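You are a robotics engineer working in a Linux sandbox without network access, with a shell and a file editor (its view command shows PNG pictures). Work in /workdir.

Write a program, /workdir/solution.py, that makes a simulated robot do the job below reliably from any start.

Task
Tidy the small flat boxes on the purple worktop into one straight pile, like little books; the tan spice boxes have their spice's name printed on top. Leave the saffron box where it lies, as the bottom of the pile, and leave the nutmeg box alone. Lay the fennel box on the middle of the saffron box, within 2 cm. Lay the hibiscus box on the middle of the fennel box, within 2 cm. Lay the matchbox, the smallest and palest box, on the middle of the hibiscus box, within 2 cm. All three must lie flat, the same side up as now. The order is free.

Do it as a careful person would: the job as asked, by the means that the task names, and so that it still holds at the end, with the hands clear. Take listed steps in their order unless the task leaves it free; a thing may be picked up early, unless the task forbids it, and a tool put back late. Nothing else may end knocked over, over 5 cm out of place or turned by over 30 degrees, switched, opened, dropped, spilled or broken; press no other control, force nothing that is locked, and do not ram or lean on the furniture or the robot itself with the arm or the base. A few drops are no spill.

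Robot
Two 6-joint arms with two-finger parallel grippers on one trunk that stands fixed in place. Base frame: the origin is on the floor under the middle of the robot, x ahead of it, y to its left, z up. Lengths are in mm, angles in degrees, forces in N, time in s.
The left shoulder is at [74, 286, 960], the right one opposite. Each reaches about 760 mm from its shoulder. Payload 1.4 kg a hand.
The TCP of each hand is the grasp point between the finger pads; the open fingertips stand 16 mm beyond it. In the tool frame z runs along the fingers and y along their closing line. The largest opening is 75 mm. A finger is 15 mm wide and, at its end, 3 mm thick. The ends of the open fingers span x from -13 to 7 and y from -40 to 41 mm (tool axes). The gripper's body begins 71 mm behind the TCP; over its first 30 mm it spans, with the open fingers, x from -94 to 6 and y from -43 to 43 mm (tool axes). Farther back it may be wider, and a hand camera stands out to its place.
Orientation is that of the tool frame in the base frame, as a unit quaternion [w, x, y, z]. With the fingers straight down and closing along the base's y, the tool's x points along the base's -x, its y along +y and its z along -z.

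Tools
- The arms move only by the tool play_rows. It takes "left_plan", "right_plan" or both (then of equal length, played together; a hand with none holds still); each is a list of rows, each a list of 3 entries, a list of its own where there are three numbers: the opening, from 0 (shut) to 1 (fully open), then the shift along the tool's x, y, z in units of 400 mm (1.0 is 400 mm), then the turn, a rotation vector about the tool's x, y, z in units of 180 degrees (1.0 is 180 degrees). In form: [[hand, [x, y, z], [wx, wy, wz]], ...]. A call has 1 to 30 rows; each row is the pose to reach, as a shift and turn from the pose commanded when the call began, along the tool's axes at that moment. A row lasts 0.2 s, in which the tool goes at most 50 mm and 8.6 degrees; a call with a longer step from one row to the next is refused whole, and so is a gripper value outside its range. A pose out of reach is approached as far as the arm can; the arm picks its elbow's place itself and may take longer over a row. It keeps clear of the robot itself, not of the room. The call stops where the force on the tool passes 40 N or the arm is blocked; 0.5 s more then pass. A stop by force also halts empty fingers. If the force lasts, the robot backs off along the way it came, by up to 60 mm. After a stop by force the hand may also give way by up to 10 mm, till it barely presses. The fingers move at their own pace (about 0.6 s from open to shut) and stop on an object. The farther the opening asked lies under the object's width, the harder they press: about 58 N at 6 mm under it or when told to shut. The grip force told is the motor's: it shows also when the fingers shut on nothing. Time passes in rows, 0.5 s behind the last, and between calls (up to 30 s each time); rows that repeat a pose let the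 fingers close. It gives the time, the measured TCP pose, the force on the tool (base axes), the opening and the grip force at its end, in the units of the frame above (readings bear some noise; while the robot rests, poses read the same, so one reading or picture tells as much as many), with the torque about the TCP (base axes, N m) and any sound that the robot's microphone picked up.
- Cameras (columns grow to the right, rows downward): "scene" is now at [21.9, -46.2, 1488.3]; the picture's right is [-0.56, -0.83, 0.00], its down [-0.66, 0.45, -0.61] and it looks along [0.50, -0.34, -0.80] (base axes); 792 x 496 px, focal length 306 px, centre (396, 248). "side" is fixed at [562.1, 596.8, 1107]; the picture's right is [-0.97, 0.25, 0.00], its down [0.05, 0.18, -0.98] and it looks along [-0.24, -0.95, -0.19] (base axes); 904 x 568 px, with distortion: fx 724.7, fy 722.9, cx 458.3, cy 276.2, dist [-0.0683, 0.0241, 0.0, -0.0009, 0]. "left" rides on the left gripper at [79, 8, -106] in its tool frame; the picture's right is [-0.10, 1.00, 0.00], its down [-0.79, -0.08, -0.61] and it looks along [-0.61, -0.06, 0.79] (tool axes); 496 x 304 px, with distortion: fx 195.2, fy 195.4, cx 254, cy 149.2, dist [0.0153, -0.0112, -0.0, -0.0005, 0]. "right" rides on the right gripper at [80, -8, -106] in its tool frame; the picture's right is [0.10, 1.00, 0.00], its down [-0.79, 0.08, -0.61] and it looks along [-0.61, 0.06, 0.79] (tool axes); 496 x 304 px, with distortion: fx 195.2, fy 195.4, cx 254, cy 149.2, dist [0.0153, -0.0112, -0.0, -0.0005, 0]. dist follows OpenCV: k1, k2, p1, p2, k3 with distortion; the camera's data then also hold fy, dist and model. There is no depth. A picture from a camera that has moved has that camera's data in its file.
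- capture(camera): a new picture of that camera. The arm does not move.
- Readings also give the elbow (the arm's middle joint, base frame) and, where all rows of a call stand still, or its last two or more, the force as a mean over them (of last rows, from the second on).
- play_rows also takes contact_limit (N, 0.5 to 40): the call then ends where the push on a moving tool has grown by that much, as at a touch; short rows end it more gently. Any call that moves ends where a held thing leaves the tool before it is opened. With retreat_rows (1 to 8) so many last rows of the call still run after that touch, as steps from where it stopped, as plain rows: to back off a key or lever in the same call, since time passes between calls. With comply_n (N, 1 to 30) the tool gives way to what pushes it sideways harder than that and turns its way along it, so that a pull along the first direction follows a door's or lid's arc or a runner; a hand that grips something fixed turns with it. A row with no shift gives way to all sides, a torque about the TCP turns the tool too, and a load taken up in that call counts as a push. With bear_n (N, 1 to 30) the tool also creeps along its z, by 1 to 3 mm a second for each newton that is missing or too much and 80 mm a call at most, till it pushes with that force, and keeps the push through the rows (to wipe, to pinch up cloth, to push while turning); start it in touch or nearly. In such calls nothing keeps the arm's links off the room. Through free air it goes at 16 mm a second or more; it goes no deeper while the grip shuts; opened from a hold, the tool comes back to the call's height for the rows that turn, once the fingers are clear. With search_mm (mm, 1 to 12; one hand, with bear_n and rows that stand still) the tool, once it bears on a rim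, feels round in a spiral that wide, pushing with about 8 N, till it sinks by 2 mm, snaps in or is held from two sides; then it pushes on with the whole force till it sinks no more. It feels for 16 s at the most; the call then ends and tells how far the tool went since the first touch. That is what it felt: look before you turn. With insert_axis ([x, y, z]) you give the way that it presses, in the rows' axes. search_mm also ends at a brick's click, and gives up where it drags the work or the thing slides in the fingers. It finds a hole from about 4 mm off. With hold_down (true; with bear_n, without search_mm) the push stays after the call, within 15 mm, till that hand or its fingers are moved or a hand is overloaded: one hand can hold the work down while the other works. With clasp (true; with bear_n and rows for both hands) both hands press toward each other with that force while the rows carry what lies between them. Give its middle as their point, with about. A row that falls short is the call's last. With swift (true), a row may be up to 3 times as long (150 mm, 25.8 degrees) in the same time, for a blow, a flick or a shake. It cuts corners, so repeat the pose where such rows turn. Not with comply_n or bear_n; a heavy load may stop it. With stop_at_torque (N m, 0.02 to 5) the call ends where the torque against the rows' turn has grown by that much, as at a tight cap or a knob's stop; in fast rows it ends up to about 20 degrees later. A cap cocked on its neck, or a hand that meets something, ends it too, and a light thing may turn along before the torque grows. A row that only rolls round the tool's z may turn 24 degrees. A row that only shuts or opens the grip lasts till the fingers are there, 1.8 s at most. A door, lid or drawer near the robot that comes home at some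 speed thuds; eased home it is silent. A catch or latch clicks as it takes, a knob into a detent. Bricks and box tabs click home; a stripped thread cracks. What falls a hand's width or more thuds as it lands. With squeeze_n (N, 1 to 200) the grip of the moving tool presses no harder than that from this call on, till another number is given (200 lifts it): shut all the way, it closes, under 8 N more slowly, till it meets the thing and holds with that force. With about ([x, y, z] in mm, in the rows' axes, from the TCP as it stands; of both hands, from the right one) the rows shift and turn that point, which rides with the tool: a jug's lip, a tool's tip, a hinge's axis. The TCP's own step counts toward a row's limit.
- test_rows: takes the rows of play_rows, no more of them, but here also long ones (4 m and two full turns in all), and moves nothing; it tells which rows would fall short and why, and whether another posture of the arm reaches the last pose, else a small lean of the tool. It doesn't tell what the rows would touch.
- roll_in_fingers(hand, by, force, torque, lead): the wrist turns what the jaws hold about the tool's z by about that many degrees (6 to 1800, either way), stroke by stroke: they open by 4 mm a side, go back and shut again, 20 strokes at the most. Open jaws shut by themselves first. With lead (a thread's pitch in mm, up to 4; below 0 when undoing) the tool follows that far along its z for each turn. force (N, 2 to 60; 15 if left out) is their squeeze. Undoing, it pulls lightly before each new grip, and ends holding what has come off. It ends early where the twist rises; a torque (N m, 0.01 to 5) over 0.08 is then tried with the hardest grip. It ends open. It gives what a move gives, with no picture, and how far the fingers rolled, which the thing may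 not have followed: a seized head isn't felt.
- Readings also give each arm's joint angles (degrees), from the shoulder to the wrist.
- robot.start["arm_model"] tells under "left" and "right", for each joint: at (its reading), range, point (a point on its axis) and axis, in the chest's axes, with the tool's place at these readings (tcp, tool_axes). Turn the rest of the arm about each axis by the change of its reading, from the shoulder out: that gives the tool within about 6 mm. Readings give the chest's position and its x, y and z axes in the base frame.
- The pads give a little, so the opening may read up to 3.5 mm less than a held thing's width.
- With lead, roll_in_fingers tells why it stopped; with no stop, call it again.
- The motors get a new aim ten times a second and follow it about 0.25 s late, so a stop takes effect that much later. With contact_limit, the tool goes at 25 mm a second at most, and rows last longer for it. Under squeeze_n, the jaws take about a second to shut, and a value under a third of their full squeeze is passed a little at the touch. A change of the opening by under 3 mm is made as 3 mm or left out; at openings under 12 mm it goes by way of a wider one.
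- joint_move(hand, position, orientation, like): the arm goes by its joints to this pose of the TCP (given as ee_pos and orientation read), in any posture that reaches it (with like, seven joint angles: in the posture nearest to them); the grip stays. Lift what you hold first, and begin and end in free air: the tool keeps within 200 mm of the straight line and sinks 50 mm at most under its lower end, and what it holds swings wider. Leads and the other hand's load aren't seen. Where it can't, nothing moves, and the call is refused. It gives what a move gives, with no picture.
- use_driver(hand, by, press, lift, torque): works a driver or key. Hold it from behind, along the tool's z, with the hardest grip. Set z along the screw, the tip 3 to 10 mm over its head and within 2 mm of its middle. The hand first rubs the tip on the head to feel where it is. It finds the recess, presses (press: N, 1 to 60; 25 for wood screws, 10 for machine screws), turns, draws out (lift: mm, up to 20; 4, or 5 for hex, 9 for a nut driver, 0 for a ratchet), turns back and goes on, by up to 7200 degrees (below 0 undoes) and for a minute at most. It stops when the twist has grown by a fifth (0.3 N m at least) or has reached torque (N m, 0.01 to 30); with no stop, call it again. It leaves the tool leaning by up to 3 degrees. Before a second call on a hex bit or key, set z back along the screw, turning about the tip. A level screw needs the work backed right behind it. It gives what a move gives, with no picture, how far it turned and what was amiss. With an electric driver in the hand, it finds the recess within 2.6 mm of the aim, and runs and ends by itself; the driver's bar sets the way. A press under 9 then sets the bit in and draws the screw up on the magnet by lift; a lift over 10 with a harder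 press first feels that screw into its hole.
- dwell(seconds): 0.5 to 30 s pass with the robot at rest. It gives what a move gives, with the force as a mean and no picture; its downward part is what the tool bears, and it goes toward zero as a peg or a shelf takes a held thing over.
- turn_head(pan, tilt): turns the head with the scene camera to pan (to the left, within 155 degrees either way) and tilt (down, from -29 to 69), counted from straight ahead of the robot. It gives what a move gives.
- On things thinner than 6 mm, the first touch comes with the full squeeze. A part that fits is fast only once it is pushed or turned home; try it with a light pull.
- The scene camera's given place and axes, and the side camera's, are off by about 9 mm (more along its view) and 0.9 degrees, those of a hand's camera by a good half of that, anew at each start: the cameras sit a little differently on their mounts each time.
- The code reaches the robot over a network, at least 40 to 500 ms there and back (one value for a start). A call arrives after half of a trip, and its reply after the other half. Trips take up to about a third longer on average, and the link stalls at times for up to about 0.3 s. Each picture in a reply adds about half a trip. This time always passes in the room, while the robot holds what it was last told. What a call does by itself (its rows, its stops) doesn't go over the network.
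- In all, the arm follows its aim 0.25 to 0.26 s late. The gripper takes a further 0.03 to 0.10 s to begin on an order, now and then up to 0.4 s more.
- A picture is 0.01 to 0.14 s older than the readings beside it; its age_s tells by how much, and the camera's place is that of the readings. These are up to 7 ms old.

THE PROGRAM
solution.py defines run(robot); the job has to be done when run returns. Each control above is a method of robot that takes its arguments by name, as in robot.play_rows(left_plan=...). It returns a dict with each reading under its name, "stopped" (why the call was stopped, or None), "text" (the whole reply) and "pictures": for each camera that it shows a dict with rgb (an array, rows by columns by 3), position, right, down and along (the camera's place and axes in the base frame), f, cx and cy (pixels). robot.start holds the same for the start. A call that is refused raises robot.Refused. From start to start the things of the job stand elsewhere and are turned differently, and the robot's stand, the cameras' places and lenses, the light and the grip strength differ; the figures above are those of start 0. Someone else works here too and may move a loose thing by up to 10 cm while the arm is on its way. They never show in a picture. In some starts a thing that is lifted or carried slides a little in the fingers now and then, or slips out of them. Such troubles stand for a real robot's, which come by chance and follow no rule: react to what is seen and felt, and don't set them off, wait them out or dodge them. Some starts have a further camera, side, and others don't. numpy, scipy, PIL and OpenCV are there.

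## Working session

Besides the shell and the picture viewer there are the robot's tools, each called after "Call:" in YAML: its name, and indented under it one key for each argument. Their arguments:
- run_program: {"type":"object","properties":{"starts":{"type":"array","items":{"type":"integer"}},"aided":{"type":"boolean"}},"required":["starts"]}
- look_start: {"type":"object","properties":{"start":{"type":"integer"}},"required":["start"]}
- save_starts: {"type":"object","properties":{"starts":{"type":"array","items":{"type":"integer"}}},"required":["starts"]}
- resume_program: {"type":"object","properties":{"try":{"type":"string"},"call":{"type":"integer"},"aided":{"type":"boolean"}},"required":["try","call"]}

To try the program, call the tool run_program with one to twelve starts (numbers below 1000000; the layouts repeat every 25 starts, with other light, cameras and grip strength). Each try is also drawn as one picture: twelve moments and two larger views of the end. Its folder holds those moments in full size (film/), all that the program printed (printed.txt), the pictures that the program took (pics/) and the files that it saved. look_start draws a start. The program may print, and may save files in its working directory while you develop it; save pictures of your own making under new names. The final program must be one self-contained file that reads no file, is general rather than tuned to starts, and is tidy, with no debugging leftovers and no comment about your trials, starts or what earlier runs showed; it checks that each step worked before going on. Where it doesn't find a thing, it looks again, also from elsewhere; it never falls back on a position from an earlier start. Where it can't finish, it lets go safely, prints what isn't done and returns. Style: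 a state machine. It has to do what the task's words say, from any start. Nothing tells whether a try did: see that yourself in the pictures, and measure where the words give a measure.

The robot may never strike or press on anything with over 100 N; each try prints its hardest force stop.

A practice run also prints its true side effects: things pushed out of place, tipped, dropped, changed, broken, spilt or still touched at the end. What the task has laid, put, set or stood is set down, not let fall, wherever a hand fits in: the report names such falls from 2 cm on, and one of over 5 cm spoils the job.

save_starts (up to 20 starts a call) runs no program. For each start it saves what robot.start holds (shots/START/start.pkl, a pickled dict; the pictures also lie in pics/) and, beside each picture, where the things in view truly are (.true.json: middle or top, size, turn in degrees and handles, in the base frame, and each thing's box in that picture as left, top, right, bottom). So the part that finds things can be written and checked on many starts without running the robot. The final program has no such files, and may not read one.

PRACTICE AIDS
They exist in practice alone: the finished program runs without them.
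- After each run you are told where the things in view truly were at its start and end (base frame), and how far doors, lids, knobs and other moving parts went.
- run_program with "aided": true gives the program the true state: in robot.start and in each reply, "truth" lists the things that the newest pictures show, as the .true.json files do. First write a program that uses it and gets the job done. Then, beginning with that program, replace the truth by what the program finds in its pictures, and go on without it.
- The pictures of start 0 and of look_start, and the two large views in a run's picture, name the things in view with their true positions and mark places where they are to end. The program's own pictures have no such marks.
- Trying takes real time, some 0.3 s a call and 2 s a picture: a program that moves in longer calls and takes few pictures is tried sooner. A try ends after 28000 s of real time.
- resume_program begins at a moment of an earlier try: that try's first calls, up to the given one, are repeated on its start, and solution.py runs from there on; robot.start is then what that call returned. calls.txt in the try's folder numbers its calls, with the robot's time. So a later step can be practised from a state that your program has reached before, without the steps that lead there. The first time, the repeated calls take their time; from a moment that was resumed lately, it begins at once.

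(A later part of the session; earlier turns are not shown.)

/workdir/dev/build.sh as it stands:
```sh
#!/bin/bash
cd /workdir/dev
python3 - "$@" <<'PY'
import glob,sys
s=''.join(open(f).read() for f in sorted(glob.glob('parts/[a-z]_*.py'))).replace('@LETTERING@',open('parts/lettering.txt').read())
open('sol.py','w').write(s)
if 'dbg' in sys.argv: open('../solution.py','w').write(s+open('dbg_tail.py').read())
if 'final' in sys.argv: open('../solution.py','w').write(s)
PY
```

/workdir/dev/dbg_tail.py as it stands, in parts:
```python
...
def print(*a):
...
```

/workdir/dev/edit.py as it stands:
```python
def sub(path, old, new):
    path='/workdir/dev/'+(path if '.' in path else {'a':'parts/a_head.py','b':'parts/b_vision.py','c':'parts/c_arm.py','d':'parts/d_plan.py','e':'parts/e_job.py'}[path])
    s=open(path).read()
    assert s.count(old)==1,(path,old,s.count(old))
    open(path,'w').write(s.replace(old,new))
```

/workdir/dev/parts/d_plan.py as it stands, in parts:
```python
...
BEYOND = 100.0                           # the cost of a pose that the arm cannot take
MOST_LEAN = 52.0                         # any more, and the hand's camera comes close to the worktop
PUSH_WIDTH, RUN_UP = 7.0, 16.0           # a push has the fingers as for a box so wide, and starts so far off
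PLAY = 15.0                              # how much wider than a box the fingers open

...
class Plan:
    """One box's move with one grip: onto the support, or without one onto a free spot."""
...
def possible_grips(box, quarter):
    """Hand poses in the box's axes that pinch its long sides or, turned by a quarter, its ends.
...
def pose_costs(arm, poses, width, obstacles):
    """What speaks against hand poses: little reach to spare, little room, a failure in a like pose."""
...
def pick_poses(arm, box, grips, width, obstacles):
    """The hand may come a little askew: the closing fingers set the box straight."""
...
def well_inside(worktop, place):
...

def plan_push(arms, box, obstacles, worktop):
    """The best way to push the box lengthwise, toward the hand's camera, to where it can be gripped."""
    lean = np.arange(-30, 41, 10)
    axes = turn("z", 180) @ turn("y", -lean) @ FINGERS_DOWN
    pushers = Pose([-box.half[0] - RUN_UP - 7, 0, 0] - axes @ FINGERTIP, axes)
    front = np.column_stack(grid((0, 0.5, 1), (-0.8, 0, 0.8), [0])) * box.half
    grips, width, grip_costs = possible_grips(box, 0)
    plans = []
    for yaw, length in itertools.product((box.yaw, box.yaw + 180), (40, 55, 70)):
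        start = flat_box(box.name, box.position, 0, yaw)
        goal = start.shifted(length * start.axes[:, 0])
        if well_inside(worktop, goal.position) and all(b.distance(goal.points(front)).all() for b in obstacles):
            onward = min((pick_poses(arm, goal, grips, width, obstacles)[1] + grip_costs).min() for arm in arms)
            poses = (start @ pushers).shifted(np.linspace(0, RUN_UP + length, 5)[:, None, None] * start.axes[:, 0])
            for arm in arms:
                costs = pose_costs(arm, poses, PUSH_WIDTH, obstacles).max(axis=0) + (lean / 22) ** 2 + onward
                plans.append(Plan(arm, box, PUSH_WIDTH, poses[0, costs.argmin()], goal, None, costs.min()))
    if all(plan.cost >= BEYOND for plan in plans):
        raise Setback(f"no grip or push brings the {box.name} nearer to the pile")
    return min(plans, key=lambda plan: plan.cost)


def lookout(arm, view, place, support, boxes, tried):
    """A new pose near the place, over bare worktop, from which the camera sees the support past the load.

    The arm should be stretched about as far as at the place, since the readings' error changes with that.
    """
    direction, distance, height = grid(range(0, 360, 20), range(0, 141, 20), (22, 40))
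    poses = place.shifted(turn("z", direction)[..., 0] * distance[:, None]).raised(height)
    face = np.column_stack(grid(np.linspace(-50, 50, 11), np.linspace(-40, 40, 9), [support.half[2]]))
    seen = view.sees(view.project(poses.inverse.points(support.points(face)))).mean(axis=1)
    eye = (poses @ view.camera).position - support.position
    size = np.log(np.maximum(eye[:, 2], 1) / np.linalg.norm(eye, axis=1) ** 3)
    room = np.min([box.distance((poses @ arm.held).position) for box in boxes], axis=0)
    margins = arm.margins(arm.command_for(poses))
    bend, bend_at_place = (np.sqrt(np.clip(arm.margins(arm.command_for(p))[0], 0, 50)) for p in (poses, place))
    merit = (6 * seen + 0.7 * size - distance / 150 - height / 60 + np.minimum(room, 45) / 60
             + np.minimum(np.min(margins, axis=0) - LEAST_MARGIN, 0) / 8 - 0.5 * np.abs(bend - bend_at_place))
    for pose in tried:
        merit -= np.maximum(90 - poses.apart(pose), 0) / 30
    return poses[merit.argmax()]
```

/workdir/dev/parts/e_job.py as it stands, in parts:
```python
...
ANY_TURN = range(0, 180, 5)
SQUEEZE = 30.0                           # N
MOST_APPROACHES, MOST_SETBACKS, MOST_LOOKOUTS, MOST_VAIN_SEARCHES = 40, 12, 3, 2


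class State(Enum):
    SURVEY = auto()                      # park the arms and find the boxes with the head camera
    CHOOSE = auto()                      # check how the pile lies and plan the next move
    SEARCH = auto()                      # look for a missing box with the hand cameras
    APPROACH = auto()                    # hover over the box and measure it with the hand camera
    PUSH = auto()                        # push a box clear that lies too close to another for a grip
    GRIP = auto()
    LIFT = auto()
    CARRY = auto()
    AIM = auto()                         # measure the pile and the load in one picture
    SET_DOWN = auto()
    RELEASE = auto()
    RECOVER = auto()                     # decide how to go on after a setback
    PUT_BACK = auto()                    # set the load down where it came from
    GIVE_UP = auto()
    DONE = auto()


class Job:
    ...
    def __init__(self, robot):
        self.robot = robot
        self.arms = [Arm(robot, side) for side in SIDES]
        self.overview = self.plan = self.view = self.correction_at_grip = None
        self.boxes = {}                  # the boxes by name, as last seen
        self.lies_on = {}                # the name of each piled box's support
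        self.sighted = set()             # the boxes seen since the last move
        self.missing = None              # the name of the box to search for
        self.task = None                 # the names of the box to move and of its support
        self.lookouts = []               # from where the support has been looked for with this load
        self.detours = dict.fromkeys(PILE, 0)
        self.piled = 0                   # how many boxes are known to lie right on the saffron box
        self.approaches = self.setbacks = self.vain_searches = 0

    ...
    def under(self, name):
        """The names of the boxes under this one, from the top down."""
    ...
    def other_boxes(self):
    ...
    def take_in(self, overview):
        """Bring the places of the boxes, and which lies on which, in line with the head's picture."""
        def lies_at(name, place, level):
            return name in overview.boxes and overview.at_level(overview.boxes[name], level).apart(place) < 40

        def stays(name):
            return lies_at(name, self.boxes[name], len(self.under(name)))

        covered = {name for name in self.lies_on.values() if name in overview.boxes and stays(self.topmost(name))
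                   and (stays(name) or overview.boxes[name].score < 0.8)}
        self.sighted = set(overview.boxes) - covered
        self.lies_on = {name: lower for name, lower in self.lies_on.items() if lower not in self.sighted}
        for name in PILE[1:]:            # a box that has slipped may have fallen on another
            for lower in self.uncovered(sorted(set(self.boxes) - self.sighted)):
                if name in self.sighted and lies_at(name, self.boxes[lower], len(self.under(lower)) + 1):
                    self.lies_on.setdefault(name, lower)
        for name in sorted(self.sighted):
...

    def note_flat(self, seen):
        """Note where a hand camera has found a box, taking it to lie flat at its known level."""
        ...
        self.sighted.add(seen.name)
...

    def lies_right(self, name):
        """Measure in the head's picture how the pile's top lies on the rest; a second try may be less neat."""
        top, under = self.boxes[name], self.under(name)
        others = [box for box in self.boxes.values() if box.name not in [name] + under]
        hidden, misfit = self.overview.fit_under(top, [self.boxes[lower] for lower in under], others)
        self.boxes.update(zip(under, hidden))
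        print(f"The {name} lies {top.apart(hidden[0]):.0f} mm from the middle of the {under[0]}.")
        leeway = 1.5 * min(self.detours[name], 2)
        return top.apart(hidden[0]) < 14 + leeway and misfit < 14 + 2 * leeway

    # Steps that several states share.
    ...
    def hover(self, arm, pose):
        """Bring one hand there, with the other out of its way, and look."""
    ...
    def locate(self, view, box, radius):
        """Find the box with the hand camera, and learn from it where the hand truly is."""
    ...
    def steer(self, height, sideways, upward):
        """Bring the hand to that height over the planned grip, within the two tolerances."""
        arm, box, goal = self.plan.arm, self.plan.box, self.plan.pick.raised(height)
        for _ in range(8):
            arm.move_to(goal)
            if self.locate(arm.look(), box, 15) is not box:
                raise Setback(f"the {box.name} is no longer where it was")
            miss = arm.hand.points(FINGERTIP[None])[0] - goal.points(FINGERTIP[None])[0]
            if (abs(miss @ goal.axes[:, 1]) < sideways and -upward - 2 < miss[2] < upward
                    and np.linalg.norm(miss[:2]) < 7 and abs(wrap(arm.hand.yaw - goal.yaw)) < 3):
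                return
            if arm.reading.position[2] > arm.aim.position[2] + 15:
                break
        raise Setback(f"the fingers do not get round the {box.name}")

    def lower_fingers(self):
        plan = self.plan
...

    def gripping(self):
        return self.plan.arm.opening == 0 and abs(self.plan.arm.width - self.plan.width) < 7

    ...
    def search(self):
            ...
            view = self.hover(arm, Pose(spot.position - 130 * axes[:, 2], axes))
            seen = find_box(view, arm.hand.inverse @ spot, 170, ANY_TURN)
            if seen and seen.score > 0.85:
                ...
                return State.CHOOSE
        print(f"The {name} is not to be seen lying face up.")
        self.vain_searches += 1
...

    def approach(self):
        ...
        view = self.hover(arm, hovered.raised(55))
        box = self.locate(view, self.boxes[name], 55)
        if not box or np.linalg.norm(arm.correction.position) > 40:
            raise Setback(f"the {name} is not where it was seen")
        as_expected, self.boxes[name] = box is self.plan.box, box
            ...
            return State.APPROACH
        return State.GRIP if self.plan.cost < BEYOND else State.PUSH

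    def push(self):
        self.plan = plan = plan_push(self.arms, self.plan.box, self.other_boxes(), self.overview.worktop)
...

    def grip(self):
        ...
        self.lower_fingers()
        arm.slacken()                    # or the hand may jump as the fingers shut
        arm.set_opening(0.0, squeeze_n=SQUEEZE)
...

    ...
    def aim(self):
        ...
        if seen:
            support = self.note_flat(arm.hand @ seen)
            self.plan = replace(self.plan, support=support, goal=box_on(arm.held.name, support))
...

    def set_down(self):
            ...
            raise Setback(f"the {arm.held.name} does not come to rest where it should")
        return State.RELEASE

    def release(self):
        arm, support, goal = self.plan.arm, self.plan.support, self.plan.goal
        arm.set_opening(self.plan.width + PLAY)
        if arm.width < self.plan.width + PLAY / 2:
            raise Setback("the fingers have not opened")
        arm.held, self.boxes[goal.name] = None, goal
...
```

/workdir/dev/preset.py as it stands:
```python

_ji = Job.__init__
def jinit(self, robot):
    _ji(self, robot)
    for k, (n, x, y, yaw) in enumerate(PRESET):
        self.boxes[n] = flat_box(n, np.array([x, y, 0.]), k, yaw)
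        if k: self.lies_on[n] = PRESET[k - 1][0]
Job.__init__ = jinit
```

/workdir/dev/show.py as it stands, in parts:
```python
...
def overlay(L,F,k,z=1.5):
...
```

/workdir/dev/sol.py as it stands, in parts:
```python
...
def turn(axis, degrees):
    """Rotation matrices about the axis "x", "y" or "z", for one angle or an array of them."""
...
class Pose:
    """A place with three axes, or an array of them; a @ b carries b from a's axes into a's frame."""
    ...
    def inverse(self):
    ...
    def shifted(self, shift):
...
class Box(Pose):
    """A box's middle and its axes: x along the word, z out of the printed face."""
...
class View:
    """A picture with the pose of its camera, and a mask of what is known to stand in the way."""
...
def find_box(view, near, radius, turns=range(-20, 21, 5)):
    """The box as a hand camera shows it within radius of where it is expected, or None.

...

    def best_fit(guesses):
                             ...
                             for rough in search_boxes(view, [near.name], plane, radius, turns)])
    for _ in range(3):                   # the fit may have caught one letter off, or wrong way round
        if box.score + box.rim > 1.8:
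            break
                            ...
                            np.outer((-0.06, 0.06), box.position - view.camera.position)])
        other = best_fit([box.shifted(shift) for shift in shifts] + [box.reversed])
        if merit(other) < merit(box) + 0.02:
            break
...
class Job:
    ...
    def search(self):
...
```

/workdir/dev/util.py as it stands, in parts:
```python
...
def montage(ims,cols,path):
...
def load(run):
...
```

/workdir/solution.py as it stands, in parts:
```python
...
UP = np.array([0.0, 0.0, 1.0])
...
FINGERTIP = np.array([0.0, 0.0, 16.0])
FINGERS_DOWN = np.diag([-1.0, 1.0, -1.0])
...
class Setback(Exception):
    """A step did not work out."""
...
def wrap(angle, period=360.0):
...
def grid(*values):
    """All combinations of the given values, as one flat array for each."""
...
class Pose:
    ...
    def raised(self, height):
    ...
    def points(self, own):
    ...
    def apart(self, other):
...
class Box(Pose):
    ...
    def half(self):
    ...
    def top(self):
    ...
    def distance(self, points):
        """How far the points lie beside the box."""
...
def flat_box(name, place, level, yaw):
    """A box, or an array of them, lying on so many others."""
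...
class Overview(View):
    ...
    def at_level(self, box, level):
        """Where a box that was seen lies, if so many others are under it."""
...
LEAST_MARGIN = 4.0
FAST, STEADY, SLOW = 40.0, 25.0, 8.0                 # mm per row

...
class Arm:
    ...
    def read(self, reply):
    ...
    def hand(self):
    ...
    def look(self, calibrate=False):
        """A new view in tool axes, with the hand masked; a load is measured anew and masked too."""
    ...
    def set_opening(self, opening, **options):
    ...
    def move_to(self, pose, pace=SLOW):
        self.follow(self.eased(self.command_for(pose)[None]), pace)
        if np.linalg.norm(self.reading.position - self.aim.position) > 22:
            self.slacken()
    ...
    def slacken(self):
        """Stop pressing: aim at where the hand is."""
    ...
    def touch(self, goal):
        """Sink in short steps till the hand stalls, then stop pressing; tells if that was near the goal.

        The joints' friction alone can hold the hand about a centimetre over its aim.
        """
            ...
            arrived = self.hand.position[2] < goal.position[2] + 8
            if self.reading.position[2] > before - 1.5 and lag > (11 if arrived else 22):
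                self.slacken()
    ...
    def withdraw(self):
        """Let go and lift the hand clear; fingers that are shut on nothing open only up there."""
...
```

```bash
cd /workdir/dev; python3 - <<'E'
import glob,re,numpy as np
R={}
for f in sorted(glob.glob('../runs/0*/trace.txt')):
    st=''
    for l in open(f):
        if l.startswith('=='): st=l.split()[1]
        m=re.search(r' ([lr]) n ?\d+ hand \[([^\]]*)\].*lag \[([^\]]*)\]',l)
        if m:
            z=float(m.group(2).split()[2]); lag=np.array(m.group(3).split(),float)
            if st in('approach','carry','aim','search','lift','survey') or st=='grip' and z>862: R.setdefault(f.split('/')[2]+m.group(1),[]).append((lag[2],np.linalg.norm(lag)))
M=sorted([(round(max(v)[0],1),round(min(v)[0],1),round(max(x[1] for x in v),1),k) for k,v in R.items()])
print(len(M),np.percentile([m[:3] for m in M],[0,50,90,100],axis=0)); print([(float(a),float(b),float(c),k) for a,b,c,k in M[-10:]])
E
cat > /tmp/t4.py <<'E'
import sys; sys.path.insert(0,'/workdir/dev')
from util import *
from sol import *
np.set_printoptions(precision=1,suppress=True,linewidth=200)
for r,lo,hi in [('022_start160',75,107),('022_start164',22,54),('022_start156',98,119),('022_start158',196,235)]:
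    st,L,F=load(r)
    for pic,state,name,near,rad,res,cam,clear in F:
        if lo<=pic<=hi and state=='search':
            v=View(list(L[pic][2]['pictures'].values())[0],Pose(*cam)); v.clear=np.unpackbits(clear)[:v.clear.size].reshape(v.clear.shape).astype(np.float32)
            n=Box(*near,name); b=find_box(v,n,rad,range(0,180,5))
            print(r,pic,name,res and round(res[2],2),b and ((n.inverse@b).position,round((n.inverse@b).tilt),round(b.score,2),round(b.rim,2)),flush=True)
E
python3 - <<'E'
from edit import sub
sub('b','''    for _ in range(3):                   # the fit may have caught one letter off, or wrong way round
''','''    for _ in range(3):                   # the fit may be one letter off or wrong way round, or the box may lean
''')
sub('b','''        other = best_fit([box.shifted(shift) for shift in shifts] + [box.reversed])
''','''        leaning = [replace(box, axes=box.axes @ turn(axis, angle)) for axis in "xy" for angle in (-25, 25)]
        other = best_fit([box.shifted(shift) for shift in shifts] + [box.reversed] + leaning)
''')
E
./build.sh; python3 /tmp/t4.py
```

```text
140 [[ -4.2  -17.8    0.7 ]
 [  6.35 -10.    10.3 ]
 [ 10.01  -0.7   15.8 ]
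 [ 18.3    0.6   37.6 ]]
[(11.5, -8.7, 11.8, '018_start86l'), (11.6, -13.8, 14.6, '018_start89l'), (11.8, -11.5, 12.1, '018_start86r'), (12.7, -17.4, 18.2, '022_start153r'), (12.9, -10.6, 16.7, '022_start160r'), (13.7, -14.8, 15.3, '022_start164l'), (13.7, -14.4, 17.4, '009_start1l'), (15.7, -11.6, 16.3, '022_start150r'), (15.8, -10.5, 25.9, '009_start6r'), (18.3, -16.5, 18.4, '022_start162r')]
022_start160 87 hibiscus box None None
022_start160 90 hibiscus box None None
022_start160 92 hibiscus box None None
022_start160 94 hibiscus box None None
022_start160 96 hibiscus box None None
022_start160 99 hibiscus box None None
022_start160 101 hibiscus box None None
022_start160 103 hibiscus box None None
022_start160 105 hibiscus box None None
022_start164 34 fennel box None None
022_start164 37 fennel box None None
022_start164 39 fennel box None None
022_start164 41 fennel box None None
022_start164 43 fennel box None None
022_start164 46 fennel box None None
022_start164 48 fennel box None None
022_start164 50 fennel box None None
022_start164 52 fennel box None None
022_start156 110 hibiscus box None None
022_start156 112 hibiscus box None None
022_start156 114 hibiscus box None None
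022_start156 116 hibiscus box None None
022_start156 118 hibiscus box 0.97 (array([ 51.6, -38.1,  14.3]), 31, np.float64(0.97), np.float64(0.75))
022_start158 197 matchbox 0.88 (array([ -99.6, -130.4,   -0.4]), 3, np.float64(0.88), np.float64(0.22))
022_start158 214 matchbox 0.93 (array([-114.8,   31.2,  -65.1]), 6, np.float64(0.93), np.float64(0.39))
022_start158 233 matchbox None None
022_start158 235 matchbox None None
```

```bash
cd /workdir/dev; python3 - <<'E'
from util import *
from show import overlay
ims=[]
for r,ks in [('022_start160',(87,99,101)),('022_start164',(34,41,43)),('022_start158',(197,214))]:
    st,L,F=load(r); ims+=[overlay(L,F,k,1) for k in ks]
montage(ims,3,'/tmp/a.png')
E
```

```text
(no output)
```

View /tmp/a.png

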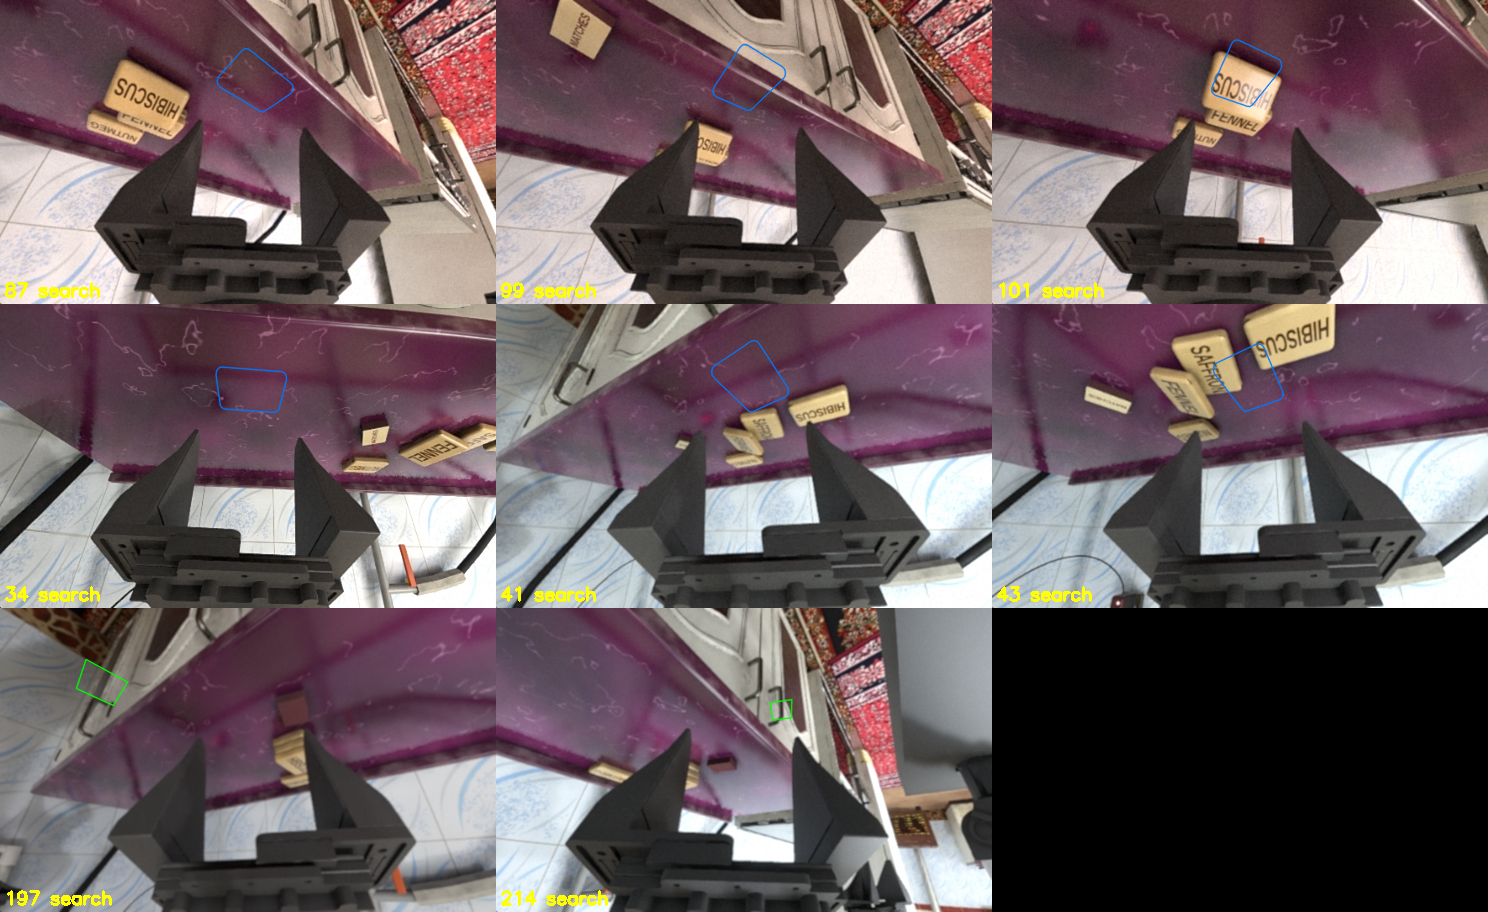

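```bash
cd /workdir/dev; cp -r parts parts_v1; python3 - <<'E'
from edit import sub
sub('b','''    for _ in range(3):                   # the fit may be one letter off or wrong way round, or the box may lean
''','''    for _ in range(3):                   # the fit may have caught one letter off, or wrong way round
''')
sub('b','''        leaning = [replace(box, axes=box.axes @ turn(axis, angle)) for axis in "xy" for angle in (-25, 25)]
        other = best_fit([box.shifted(shift) for shift in shifts] + [box.reversed] + leaning)
''','''        other = best_fit([box.shifted(shift) for shift in shifts] + [box.reversed])
''')
# friction
sub('c','''FAST, STEADY''','''MOST_LAG = 32.0                          # the joints' friction alone never holds the hand so far off its aim
FAST, STEADY''')
sub('c','self.aim.position) > 22:','self.aim.position) > MOST_LAG:')
sub('c','lag > (11 if arrived else 22):','lag > (11 if arrived else MOST_LAG - 4):')
sub('c','''        The joints' friction alone can hold the hand about a centimetre over its aim.''','''        The joints' friction alone can hold the hand a centimetre or two over its aim.''')
s=open('parts/e_job.py').read()
sub('e',s[s.index('        for _ in range(8):\n            arm.move_to(goal)'):s.index('        raise Setback(f"the fingers do not get round')],'''        for _ in range(8):
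            before = arm.reading.position[2]
            arm.move_to(goal)
            if self.locate(arm.look(), box, 15) is not box:
                raise Setback(f"the {box.name} is no longer where it was")
            miss = arm.hand.points(FINGERTIP[None])[0] - goal.points(FINGERTIP[None])[0]
            stalled = arm.reading.position[2] > max(before - 1.5, arm.aim.position[2] + 20)
            if (abs(miss @ goal.axes[:, 1]) < sideways and -upward - 2 < miss[2] < upward + 2 * stalled
                    and np.linalg.norm(miss[:2]) < 7 and abs(wrap(arm.hand.yaw - goal.yaw)) < 3):
                return
            if stalled:
                break
''')
# growing limit
sub('e','''        box = self.locate(view, self.boxes[name], 55)
        if not box or np.linalg.norm(arm.correction.position) > 40:
            raise''','''        box = self.locate(view, self.boxes[name], self.head_doubt + 15)
        if not box or np.linalg.norm(arm.correction.position) > self.head_doubt:
            self.head_doubt = min(self.head_doubt + 15, 70)          # unless the box was moved, the head errs
            raise''')
sub('e','''        self.approaches = self.setbacks''','''        self.head_doubt = 40             # how far the head camera may be thought to misplace a box
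        self.approaches = self.setbacks''')
# association
sub('e','''        def lies_at(name, place, level):
            return name in overview.boxes and overview.at_level(overview.boxes[name], level).apart(place) < 40

        def stays(name):
            return lies_at(name, self.boxes[name], len(self.under(name)))
''','''        def apart(name, place, level):
            return overview.at_level(overview.boxes[name], level).apart(place)

        def stays(name):
            return name in overview.boxes and apart(name, self.boxes[name], len(self.under(name))) < 40
''')
sub('e','''and lies_at(name, self.boxes[lower], len(self.under(lower)) + 1):''','''and apart(name, self.boxes[lower], len(self.under(lower)) + 1) < 55:''')
# checked cache
sub('e','''        top, under = self.boxes[name], self.under(name)
        others''','''        top, under = self.boxes[name], self.under(name)
        if self.approved and self.approved.name == name and self.approved.apart(top) < 4:
            return True
        others''')
sub('e','''        return top.apart(hidden[0]) < 14 + leeway and misfit < 14 + 2 * leeway
''','''        self.approved = top if top.apart(hidden[0]) < 14 + leeway and misfit < 14 + 2 * leeway else None
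        return self.approved is top
''')
sub('e','''        self.detours = dict''','''        self.approved = None             # the pile's top, as it lay when it was found right
        self.detours = dict''')
# search
s=open('parts/e_job.py').read()
sub('e',s[s.index('            seen = find_box(view, arm.hand.inverse @ spot, 170'):s.index('        print(f"The {name} is not to be seen')],'''            guesses = [(spot, 170)]
            if spot is last:             # it may have fallen against another box, and lean on it
                guesses += [(Box(spot.position + 12 * UP, heading @ turn("x", 35), name), 60)
                            for heading in turn("z", range(0, 360, 45))]
            for guess, radius in guesses:
                seen = find_box(view, arm.hand.inverse @ guess, radius, ANY_TURN)
                if seen and seen.score > 0.85 and seen.rim > 0.5:
                    self.note(arm.hand @ seen, last)
                    return State.CHOOSE
''')
sub('e',s[s.index('    def note_flat'):s.index('    def lies_right')],'''    def note(self, seen, last=None):
        """Note where a hand camera has found a box, allowing for the hand's own error."""
        if seen.tilt < 12:
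            place = last if last and seen.apart(last) < 25 else seen
            seen = flat_box(seen.name, place.position, len(self.under(seen.name)), seen.yaw)
        self.boxes[seen.name] = seen
        self.sighted.add(seen.name)
        return seen

''')
sub('e','self.note_flat(arm.hand @ seen)','self.note(arm.hand @ seen)')
sub('e','''            return State.RELEASE
        arm.withdraw()
''','''            return State.RELEASE
        if arm.held:
            lost = arm.hand @ arm.held
            self.boxes[lost.name] = flat_box(lost.name, lost.position, 0, lost.yaw)
            self.lies_on.pop(lost.name, None)
        arm.withdraw()
''')
# drag
s=open('parts/d_plan.py').read()
sub('d',s[s.index('def plan_push'):s.index('def lookout')],'''def plan_drag(arms, box, obstacles, worktop):
    """The best way to drag the box, with the fingertips on its top, to where it can be gripped."""
    heading, lean = grid(range(0, 360, 30), range(0, 41, 10))
    axes = turn("z", heading) @ turn("y", -lean) @ FINGERS_DOWN
    presses = Pose(box.position - axes @ FINGERTIP, axes).raised(box.half[2] + 6.3 * np.sin(np.radians(lean)))
    face = np.column_stack(grid((-0.9, 0, 0.9), (-0.9, 0, 0.9), [0])) * box.half
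    grips, width, grip_costs = possible_grips(box, 0)
    spread, plans = width - 35, []
    for direction, length in itertools.product(turn("z", range(0, 360, 30))[..., 0], (30, 60)):
        goal = flat_box(box.name, box.position + length * direction, 0, box.yaw)
        if well_inside(worktop, goal.position) and all(other.distance(goal.points(face)).all() for other in obstacles):
            onward = min((pick_poses(arm, goal, grips, width, obstacles)[1] + grip_costs).min() for arm in arms)
            poses = presses.shifted(np.linspace(0, length, 3)[:, None, None] * direction)
            for arm in arms:
                costs = pose_costs(arm, poses, spread, obstacles).max(axis=0) + (lean / 22) ** 2 + onward + length / 20
                plans.append(Plan(arm, box, spread, presses[costs.argmin()], goal, None, costs.min()))
    if all(plan.cost >= BEYOND for plan in plans):
        raise Setback(f"the {box.name} can neither be gripped nor dragged clear")
    return min(plans, key=lambda plan: plan.cost)


''')
sub('d',s[s.index('PUSH_WIDTH, RUN_UP'):s.index('PLAY = 15')],'')
s=open('parts/e_job.py').read()
sub('e',s[s.index('    def lower_fingers'):s.index('    def gripping')],'')
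sub('e',s[s.index('    def push'):s.index('        arm.slacken()  ')],'''    def drag(self):
        self.plan = plan = plan_drag(self.arms, self.plan.box, self.other_boxes(), self.overview.worktop)
        arm, box = plan.arm, plan.box
        if self.locate(self.hover(arm, plan.pick.raised(45)), box, 55) is not box:
            raise Setback(f"the {box.name} is no longer where it was")
        arm.set_opening(plan.width + PLAY)
        self.steer(height=12.0, sideways=4.0, upward=4.0)
        if not arm.touch(plan.pick):
            raise Setback(f"the fingers do not come to rest on the {box.name}")
        end = arm.hand.shifted((plan.goal.position - box.position) * [1, 1, 0])
        arm.move_to(arm.hand.raised(-PRESS))
        arm.move_to(end)
        arm.slacken()
        arm.withdraw()
        self.boxes[box.name] = plan.goal
        return State.SURVEY

    def grip(self):
        arm, box = self.plan.arm, self.plan.box
        arm.set_opening(self.plan.width + PLAY)
        arm.move_to(self.plan.pick.raised(35), 2 * SLOW)
        self.steer(height=2 * box.half[2] + 4, sideways=2.0, upward=4.0)
        self.steer(height=0.0, sideways=5.0, upward=1.8)
''')
sub('e','State.PUSH','State.DRAG')
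sub('e','''    PUSH = auto()                        # push a box''','''    DRAG = auto()                        # drag a box''')
sub('e','''SQUEEZE = 30.0                           # N
''','''SQUEEZE = 30.0                           # N
PRESS = 14.0                             # how far under a box's top the soft arm aims to drag it
''')
E
./build.sh dbg; cat preset.py >> ../solution.py; grep -A6 "== survey" ../runs/022_start150/trace.txt | grep -E "saffron|fennel" | tail -2; echo 'PRESET=[("saffron box",545,-57,-3),("fennel box",543,-57,177)]' >> ../solution.py; grep -A7 "forced drop in row 6" ../runs/022_start150/trace.txt | cut -c1-60
```

```text
   fennel box [544.8 -57.9 849. ] 177.2 0.76
   saffron box [548.  -58.1 833. ] -3.1 False
AIM: forced drop in row 6 of 6
== recover t=224.9
    131 t228 r n 1 hand [538.2 -63.2 906.9] [-3.7 29.8  0.5]
    132 t230 r n 3 hand [538.4 -62.9 935.7] [-3.6 30.   0.7]
    133 t232 r n 1 hand [538.5 -63.9 936.6] [-3.8 29.9  0.6]
== survey t=231.8
    134 t237 r n22 hand [ 252.2 -439.2  998.8] [-29.7  -0.  
   fennel box [544.8 -57.9 849. ] 177.3 0.77
```

Call:
resume_program:
  try: "022_start150"
  call: 134
  aided: true

```text
start 150: the program ran to its end; ended at 362 s after 83 calls; force stops 0; side effects: none; picture: runs/023_start150/film.png
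truly, at the start (base frame, mm): fennel box middle [606.0, -332.0, 833.0], turned -90.0 degrees; saffron box middle [576.0, -67.0, 833.0], turned -2.0 degrees; hibiscus box middle [463.0, -3.0, 833.0], turned -90.0 degrees; matchbox middle [448.0, -164.0, 832.0], turned -15.0 degrees
truly, at the end (base frame, mm): fennel box middle [578.0, -67.0, 849.0], turned 179.0 degrees; saffron box middle [576.0, -67.0, 833.0], turned -2.0 degrees; hibiscus box middle [580.0, -70.0, 865.0], turned 178.0 degrees; matchbox middle [581.0, -74.0, 880.0], turned -2.0 degrees; oven knob middle [372.0, 718.0, 734.0], turned to 0.0 degrees (shut 0.0, open 210.0)
truly, parts that move: middle corner cupboard door turns from 0 (shut) to 100 (open) degrees: 0 at the start, 0 to 0 on the way, 0 at the end; oven knob turns from 0 (shut) to 210 (open) degrees: 0 at the start, 0 to 0 on the way, 0 at the end; cooker gas valve turns from 0 (shut) to 90 (open) degrees: 0 at the start, 0 to 0 on the way, 0 at the end
[4] The fennel box lies 3 mm from the middle of the saffron box.
[53] The hibiscus box lies 4 mm from the middle of the fennel box.
[83] The matchbox lies 5 mm from the middle of the hibiscus box.
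[83] The pile is done.
calls 83 clock 361.7 setbacks 0 detours 0
```

```bash
cd /workdir/dev; cat build.sh; wc -l parts/*; ls ../runs | tail -20; cat parts/a_head.py
```

```text
#!/bin/bash
cd /workdir/dev
python3 - "$@" <<'PY'
import glob,sys
s=''.join(open(f).read() for f in sorted(glob.glob('parts/[a-z]_*.py'))).replace('@LETTERING@',open('parts/lettering.txt').read())
open('sol.py','w').write(s)
if 'dbg' in sys.argv: open('../solution.py','w').write(s+open('dbg_tail.py').read())
if 'final' in sys.argv: open('../solution.py','w').write(s)
PY
  182 parts/a_head.py
  371 parts/b_vision.py
  208 parts/c_arm.py
  174 parts/d_plan.py
  380 parts/e_job.py
   27 parts/lettering.txt
 1342 total
017_start85
018_start77
018_start78
018_start80
018_start82
018_start84
018_start86
018_start88
018_start89
020_start77
021_start77
022_start150
022_start153
022_start156
022_start158
022_start160
022_start162
022_start164
022_start80
023_start150
"""Pile the fennel box, the hibiscus box and the matchbox on the saffron box.

The head camera finds the boxes and reads their names. The hand cameras, calibrated on their own
fingers, measure each box relative to the hand before it is gripped, in the grip, and before it is
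set down. A box that no single grip can bring to the pile goes by way of a free spot on the worktop.
Lengths are in mm and angles in degrees.
"""
import base64
import itertools
from dataclasses import dataclass, replace
from enum import Enum, auto

import cv2
import numpy as np
from scipy.spatial.transform import Rotation, Slerp

NAMES = ("saffron box", "fennel box", "hibiscus box", "matchbox", "nutmeg box")
PILE = NAMES[:4]                         # from the bottom up
SPICE_HALF, SPICE_ROUNDING = np.array([40.0, 30.0, 8.0]), 6.4
MATCHBOX_HALF = np.array([26.5, 18.0, 7.0])
LAYER = 2 * SPICE_HALF[2]
WORKTOP_Z = 825.0                        # a first guess: the hand cameras measure before any touch
UP = np.array([0.0, 0.0, 1.0])
CUBE = np.array(list(itertools.product((-1.0, 1.0), repeat=3)))

# The printed words in the order of NAMES, as one PNG: each 76 x 28 mm at 3 px/mm, centred on its box.
LETTERING = """
@LETTERING@
"""
WORD_SCALE = 3
WORDS = dict(zip(NAMES, np.split(cv2.imdecode(
    np.frombuffer(base64.b64decode(LETTERING), np.uint8), cv2.IMREAD_GRAYSCALE) / np.float32(255), 5)))

# The hand in tool axes. For a finger, y counts outward from its pad.
FINGER_OUTLINE = np.array([[6.5, 19.8, -40], [6.5, 7.6, -10.7], [6.5, 2.85, 16],
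                           [6.5, 0, 16], [-6, 0, 16], [-32, 0, -20]])
FINGER_ROOT = np.array([[6.5, 32, -68], [-94, 32, -68], [-94, 0, -68], [6.5, 0, -68]])
FINGER_BACK = np.array([[-6, 3, 16], [-19, 5, -2], [6.5, 5, 2], [-32, 10, -20], [-45, 20, -45]])
HOUSING = np.array([[-94, 45, -71], [-94, 15, -71], [-50, 45, -71], [6.5, 70, -68],
                    [98, 20, -103], [74, 20, -100], [45, 20, -100]])
FINGERTIP = np.array([0.0, 0.0, 16.0])
FINGERS_DOWN = np.diag([-1.0, 1.0, -1.0])
FULL_OPENING = 75.0
SIDES = {"left": 1, "right": -1}


class Setback(Exception):
    """A step did not work out."""


# ---------------------------------------------------------------------------------------- geometry

def turn(axis, degrees):
    """Rotation matrices about the axis "x", "y" or "z", for one angle or an array of them."""
    angle = np.radians(np.asarray(degrees, float))
    k = "xyz".index(axis)
    i, j = (k + 1) % 3, (k + 2) % 3
    matrix = np.zeros(angle.shape + (3, 3))
    matrix[..., k, k] = 1
    matrix[..., i, i] = matrix[..., j, j] = np.cos(angle)
    matrix[..., j, i], matrix[..., i, j] = np.sin(angle), -np.sin(angle)
    return matrix


def rotation(vector):
    return Rotation.from_rotvec(vector, degrees=True).as_matrix()


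def rotation_vector(matrix):
    return Rotation.from_matrix(matrix).as_rotvec(degrees=True)


def upright(axes):
    """The true rotation nearest to axes that rounding has bent."""
    return Rotation.from_matrix(axes).as_matrix()


def angle_between(axes, others):
    return np.degrees(np.arccos(np.clip((np.sum(axes * others, axis=(-1, -2)) - 1) / 2, -1, 1)))


def apply(matrices, vectors):
    return (matrices @ np.asarray(vectors, float)[..., None])[..., 0]


def bearing(vectors):
    return np.degrees(np.arctan2(vectors[..., 1], vectors[..., 0]))


def wrap(angle, period=360.0):
    return (angle + period / 2) % period - period / 2


def mirrored(points):
    """Points on the +y side of the hand, followed by their twins on the other side."""
    return np.vstack([points, points * [1, -1, 1]])


def grid(*values):
    """All combinations of the given values, as one flat array for each."""
    return [a.ravel() for a in np.meshgrid(*[np.asarray(v, float) for v in values], indexing="ij")]


@dataclass(eq=False)
class Pose:
    """A place with three axes, or an array of them; a @ b carries b from a's axes into a's frame."""
    position: np.ndarray
    axes: np.ndarray

    def __getitem__(self, index):
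        return replace(self, position=self.position[index], axes=self.axes[index])

    def __matmul__(self, other):
        return replace(other, position=self.position + apply(self.axes, other.position),
                       axes=self.axes @ other.axes)

    @property
    def inverse(self):
        back = np.swapaxes(self.axes, -1, -2)
        return Pose(-apply(back, self.position), back)

    @property
    def yaw(self):
        return bearing(self.axes[..., 0])

    def shifted(self, shift):
        position = self.position + shift
        return replace(self, position=position, axes=np.broadcast_to(self.axes, position.shape + (3,)))

    def raised(self, height):
        return self.shifted(np.multiply.outer(height, UP))

    def points(self, own):
        return own @ np.swapaxes(self.axes, -1, -2) + self.position[..., None, :]

    def apart(self, other):
        return np.linalg.norm((self.position - other.position)[..., :2], axis=-1)


@dataclass(eq=False)
class Box(Pose):
    """A box's middle and its axes: x along the word, z out of the printed face."""
    name: str
    score: float = 0.0                   # how well the picture showed its word
    rim: float = 0.0                     # and what share of its outline

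    @property
    def half(self):
        return MATCHBOX_HALF if self.name == "matchbox" else SPICE_HALF

    @property
    def tilt(self):
        return np.degrees(np.arccos(np.clip(self.axes[2, 2], -1, 1)))

    @property
    def reversed(self):
        return replace(self, axes=self.axes * [-1, -1, 1])

    @property
    def corners(self):
        return self.points(CUBE * self.half)

    @property
    def top(self):
        return self.corners[:, 2].max()

    @property
    def is_raised(self):
        return self.position[2] > WORKTOP_Z + LAYER

    def distance(self, points):
        """How far the points lie beside the box."""
        own = np.abs((points - self.position) @ turn("z", self.yaw))[..., :2]
        return np.linalg.norm(np.maximum(own - self.half[:2], 0), axis=-1)


def flat_box(name, place, level, yaw):
    """A box, or an array of them, lying on so many others."""
    box = Box(place * [1, 1, 0], turn("z", yaw), name)
    return box.raised(WORKTOP_Z + level * LAYER + box.half[2])
```

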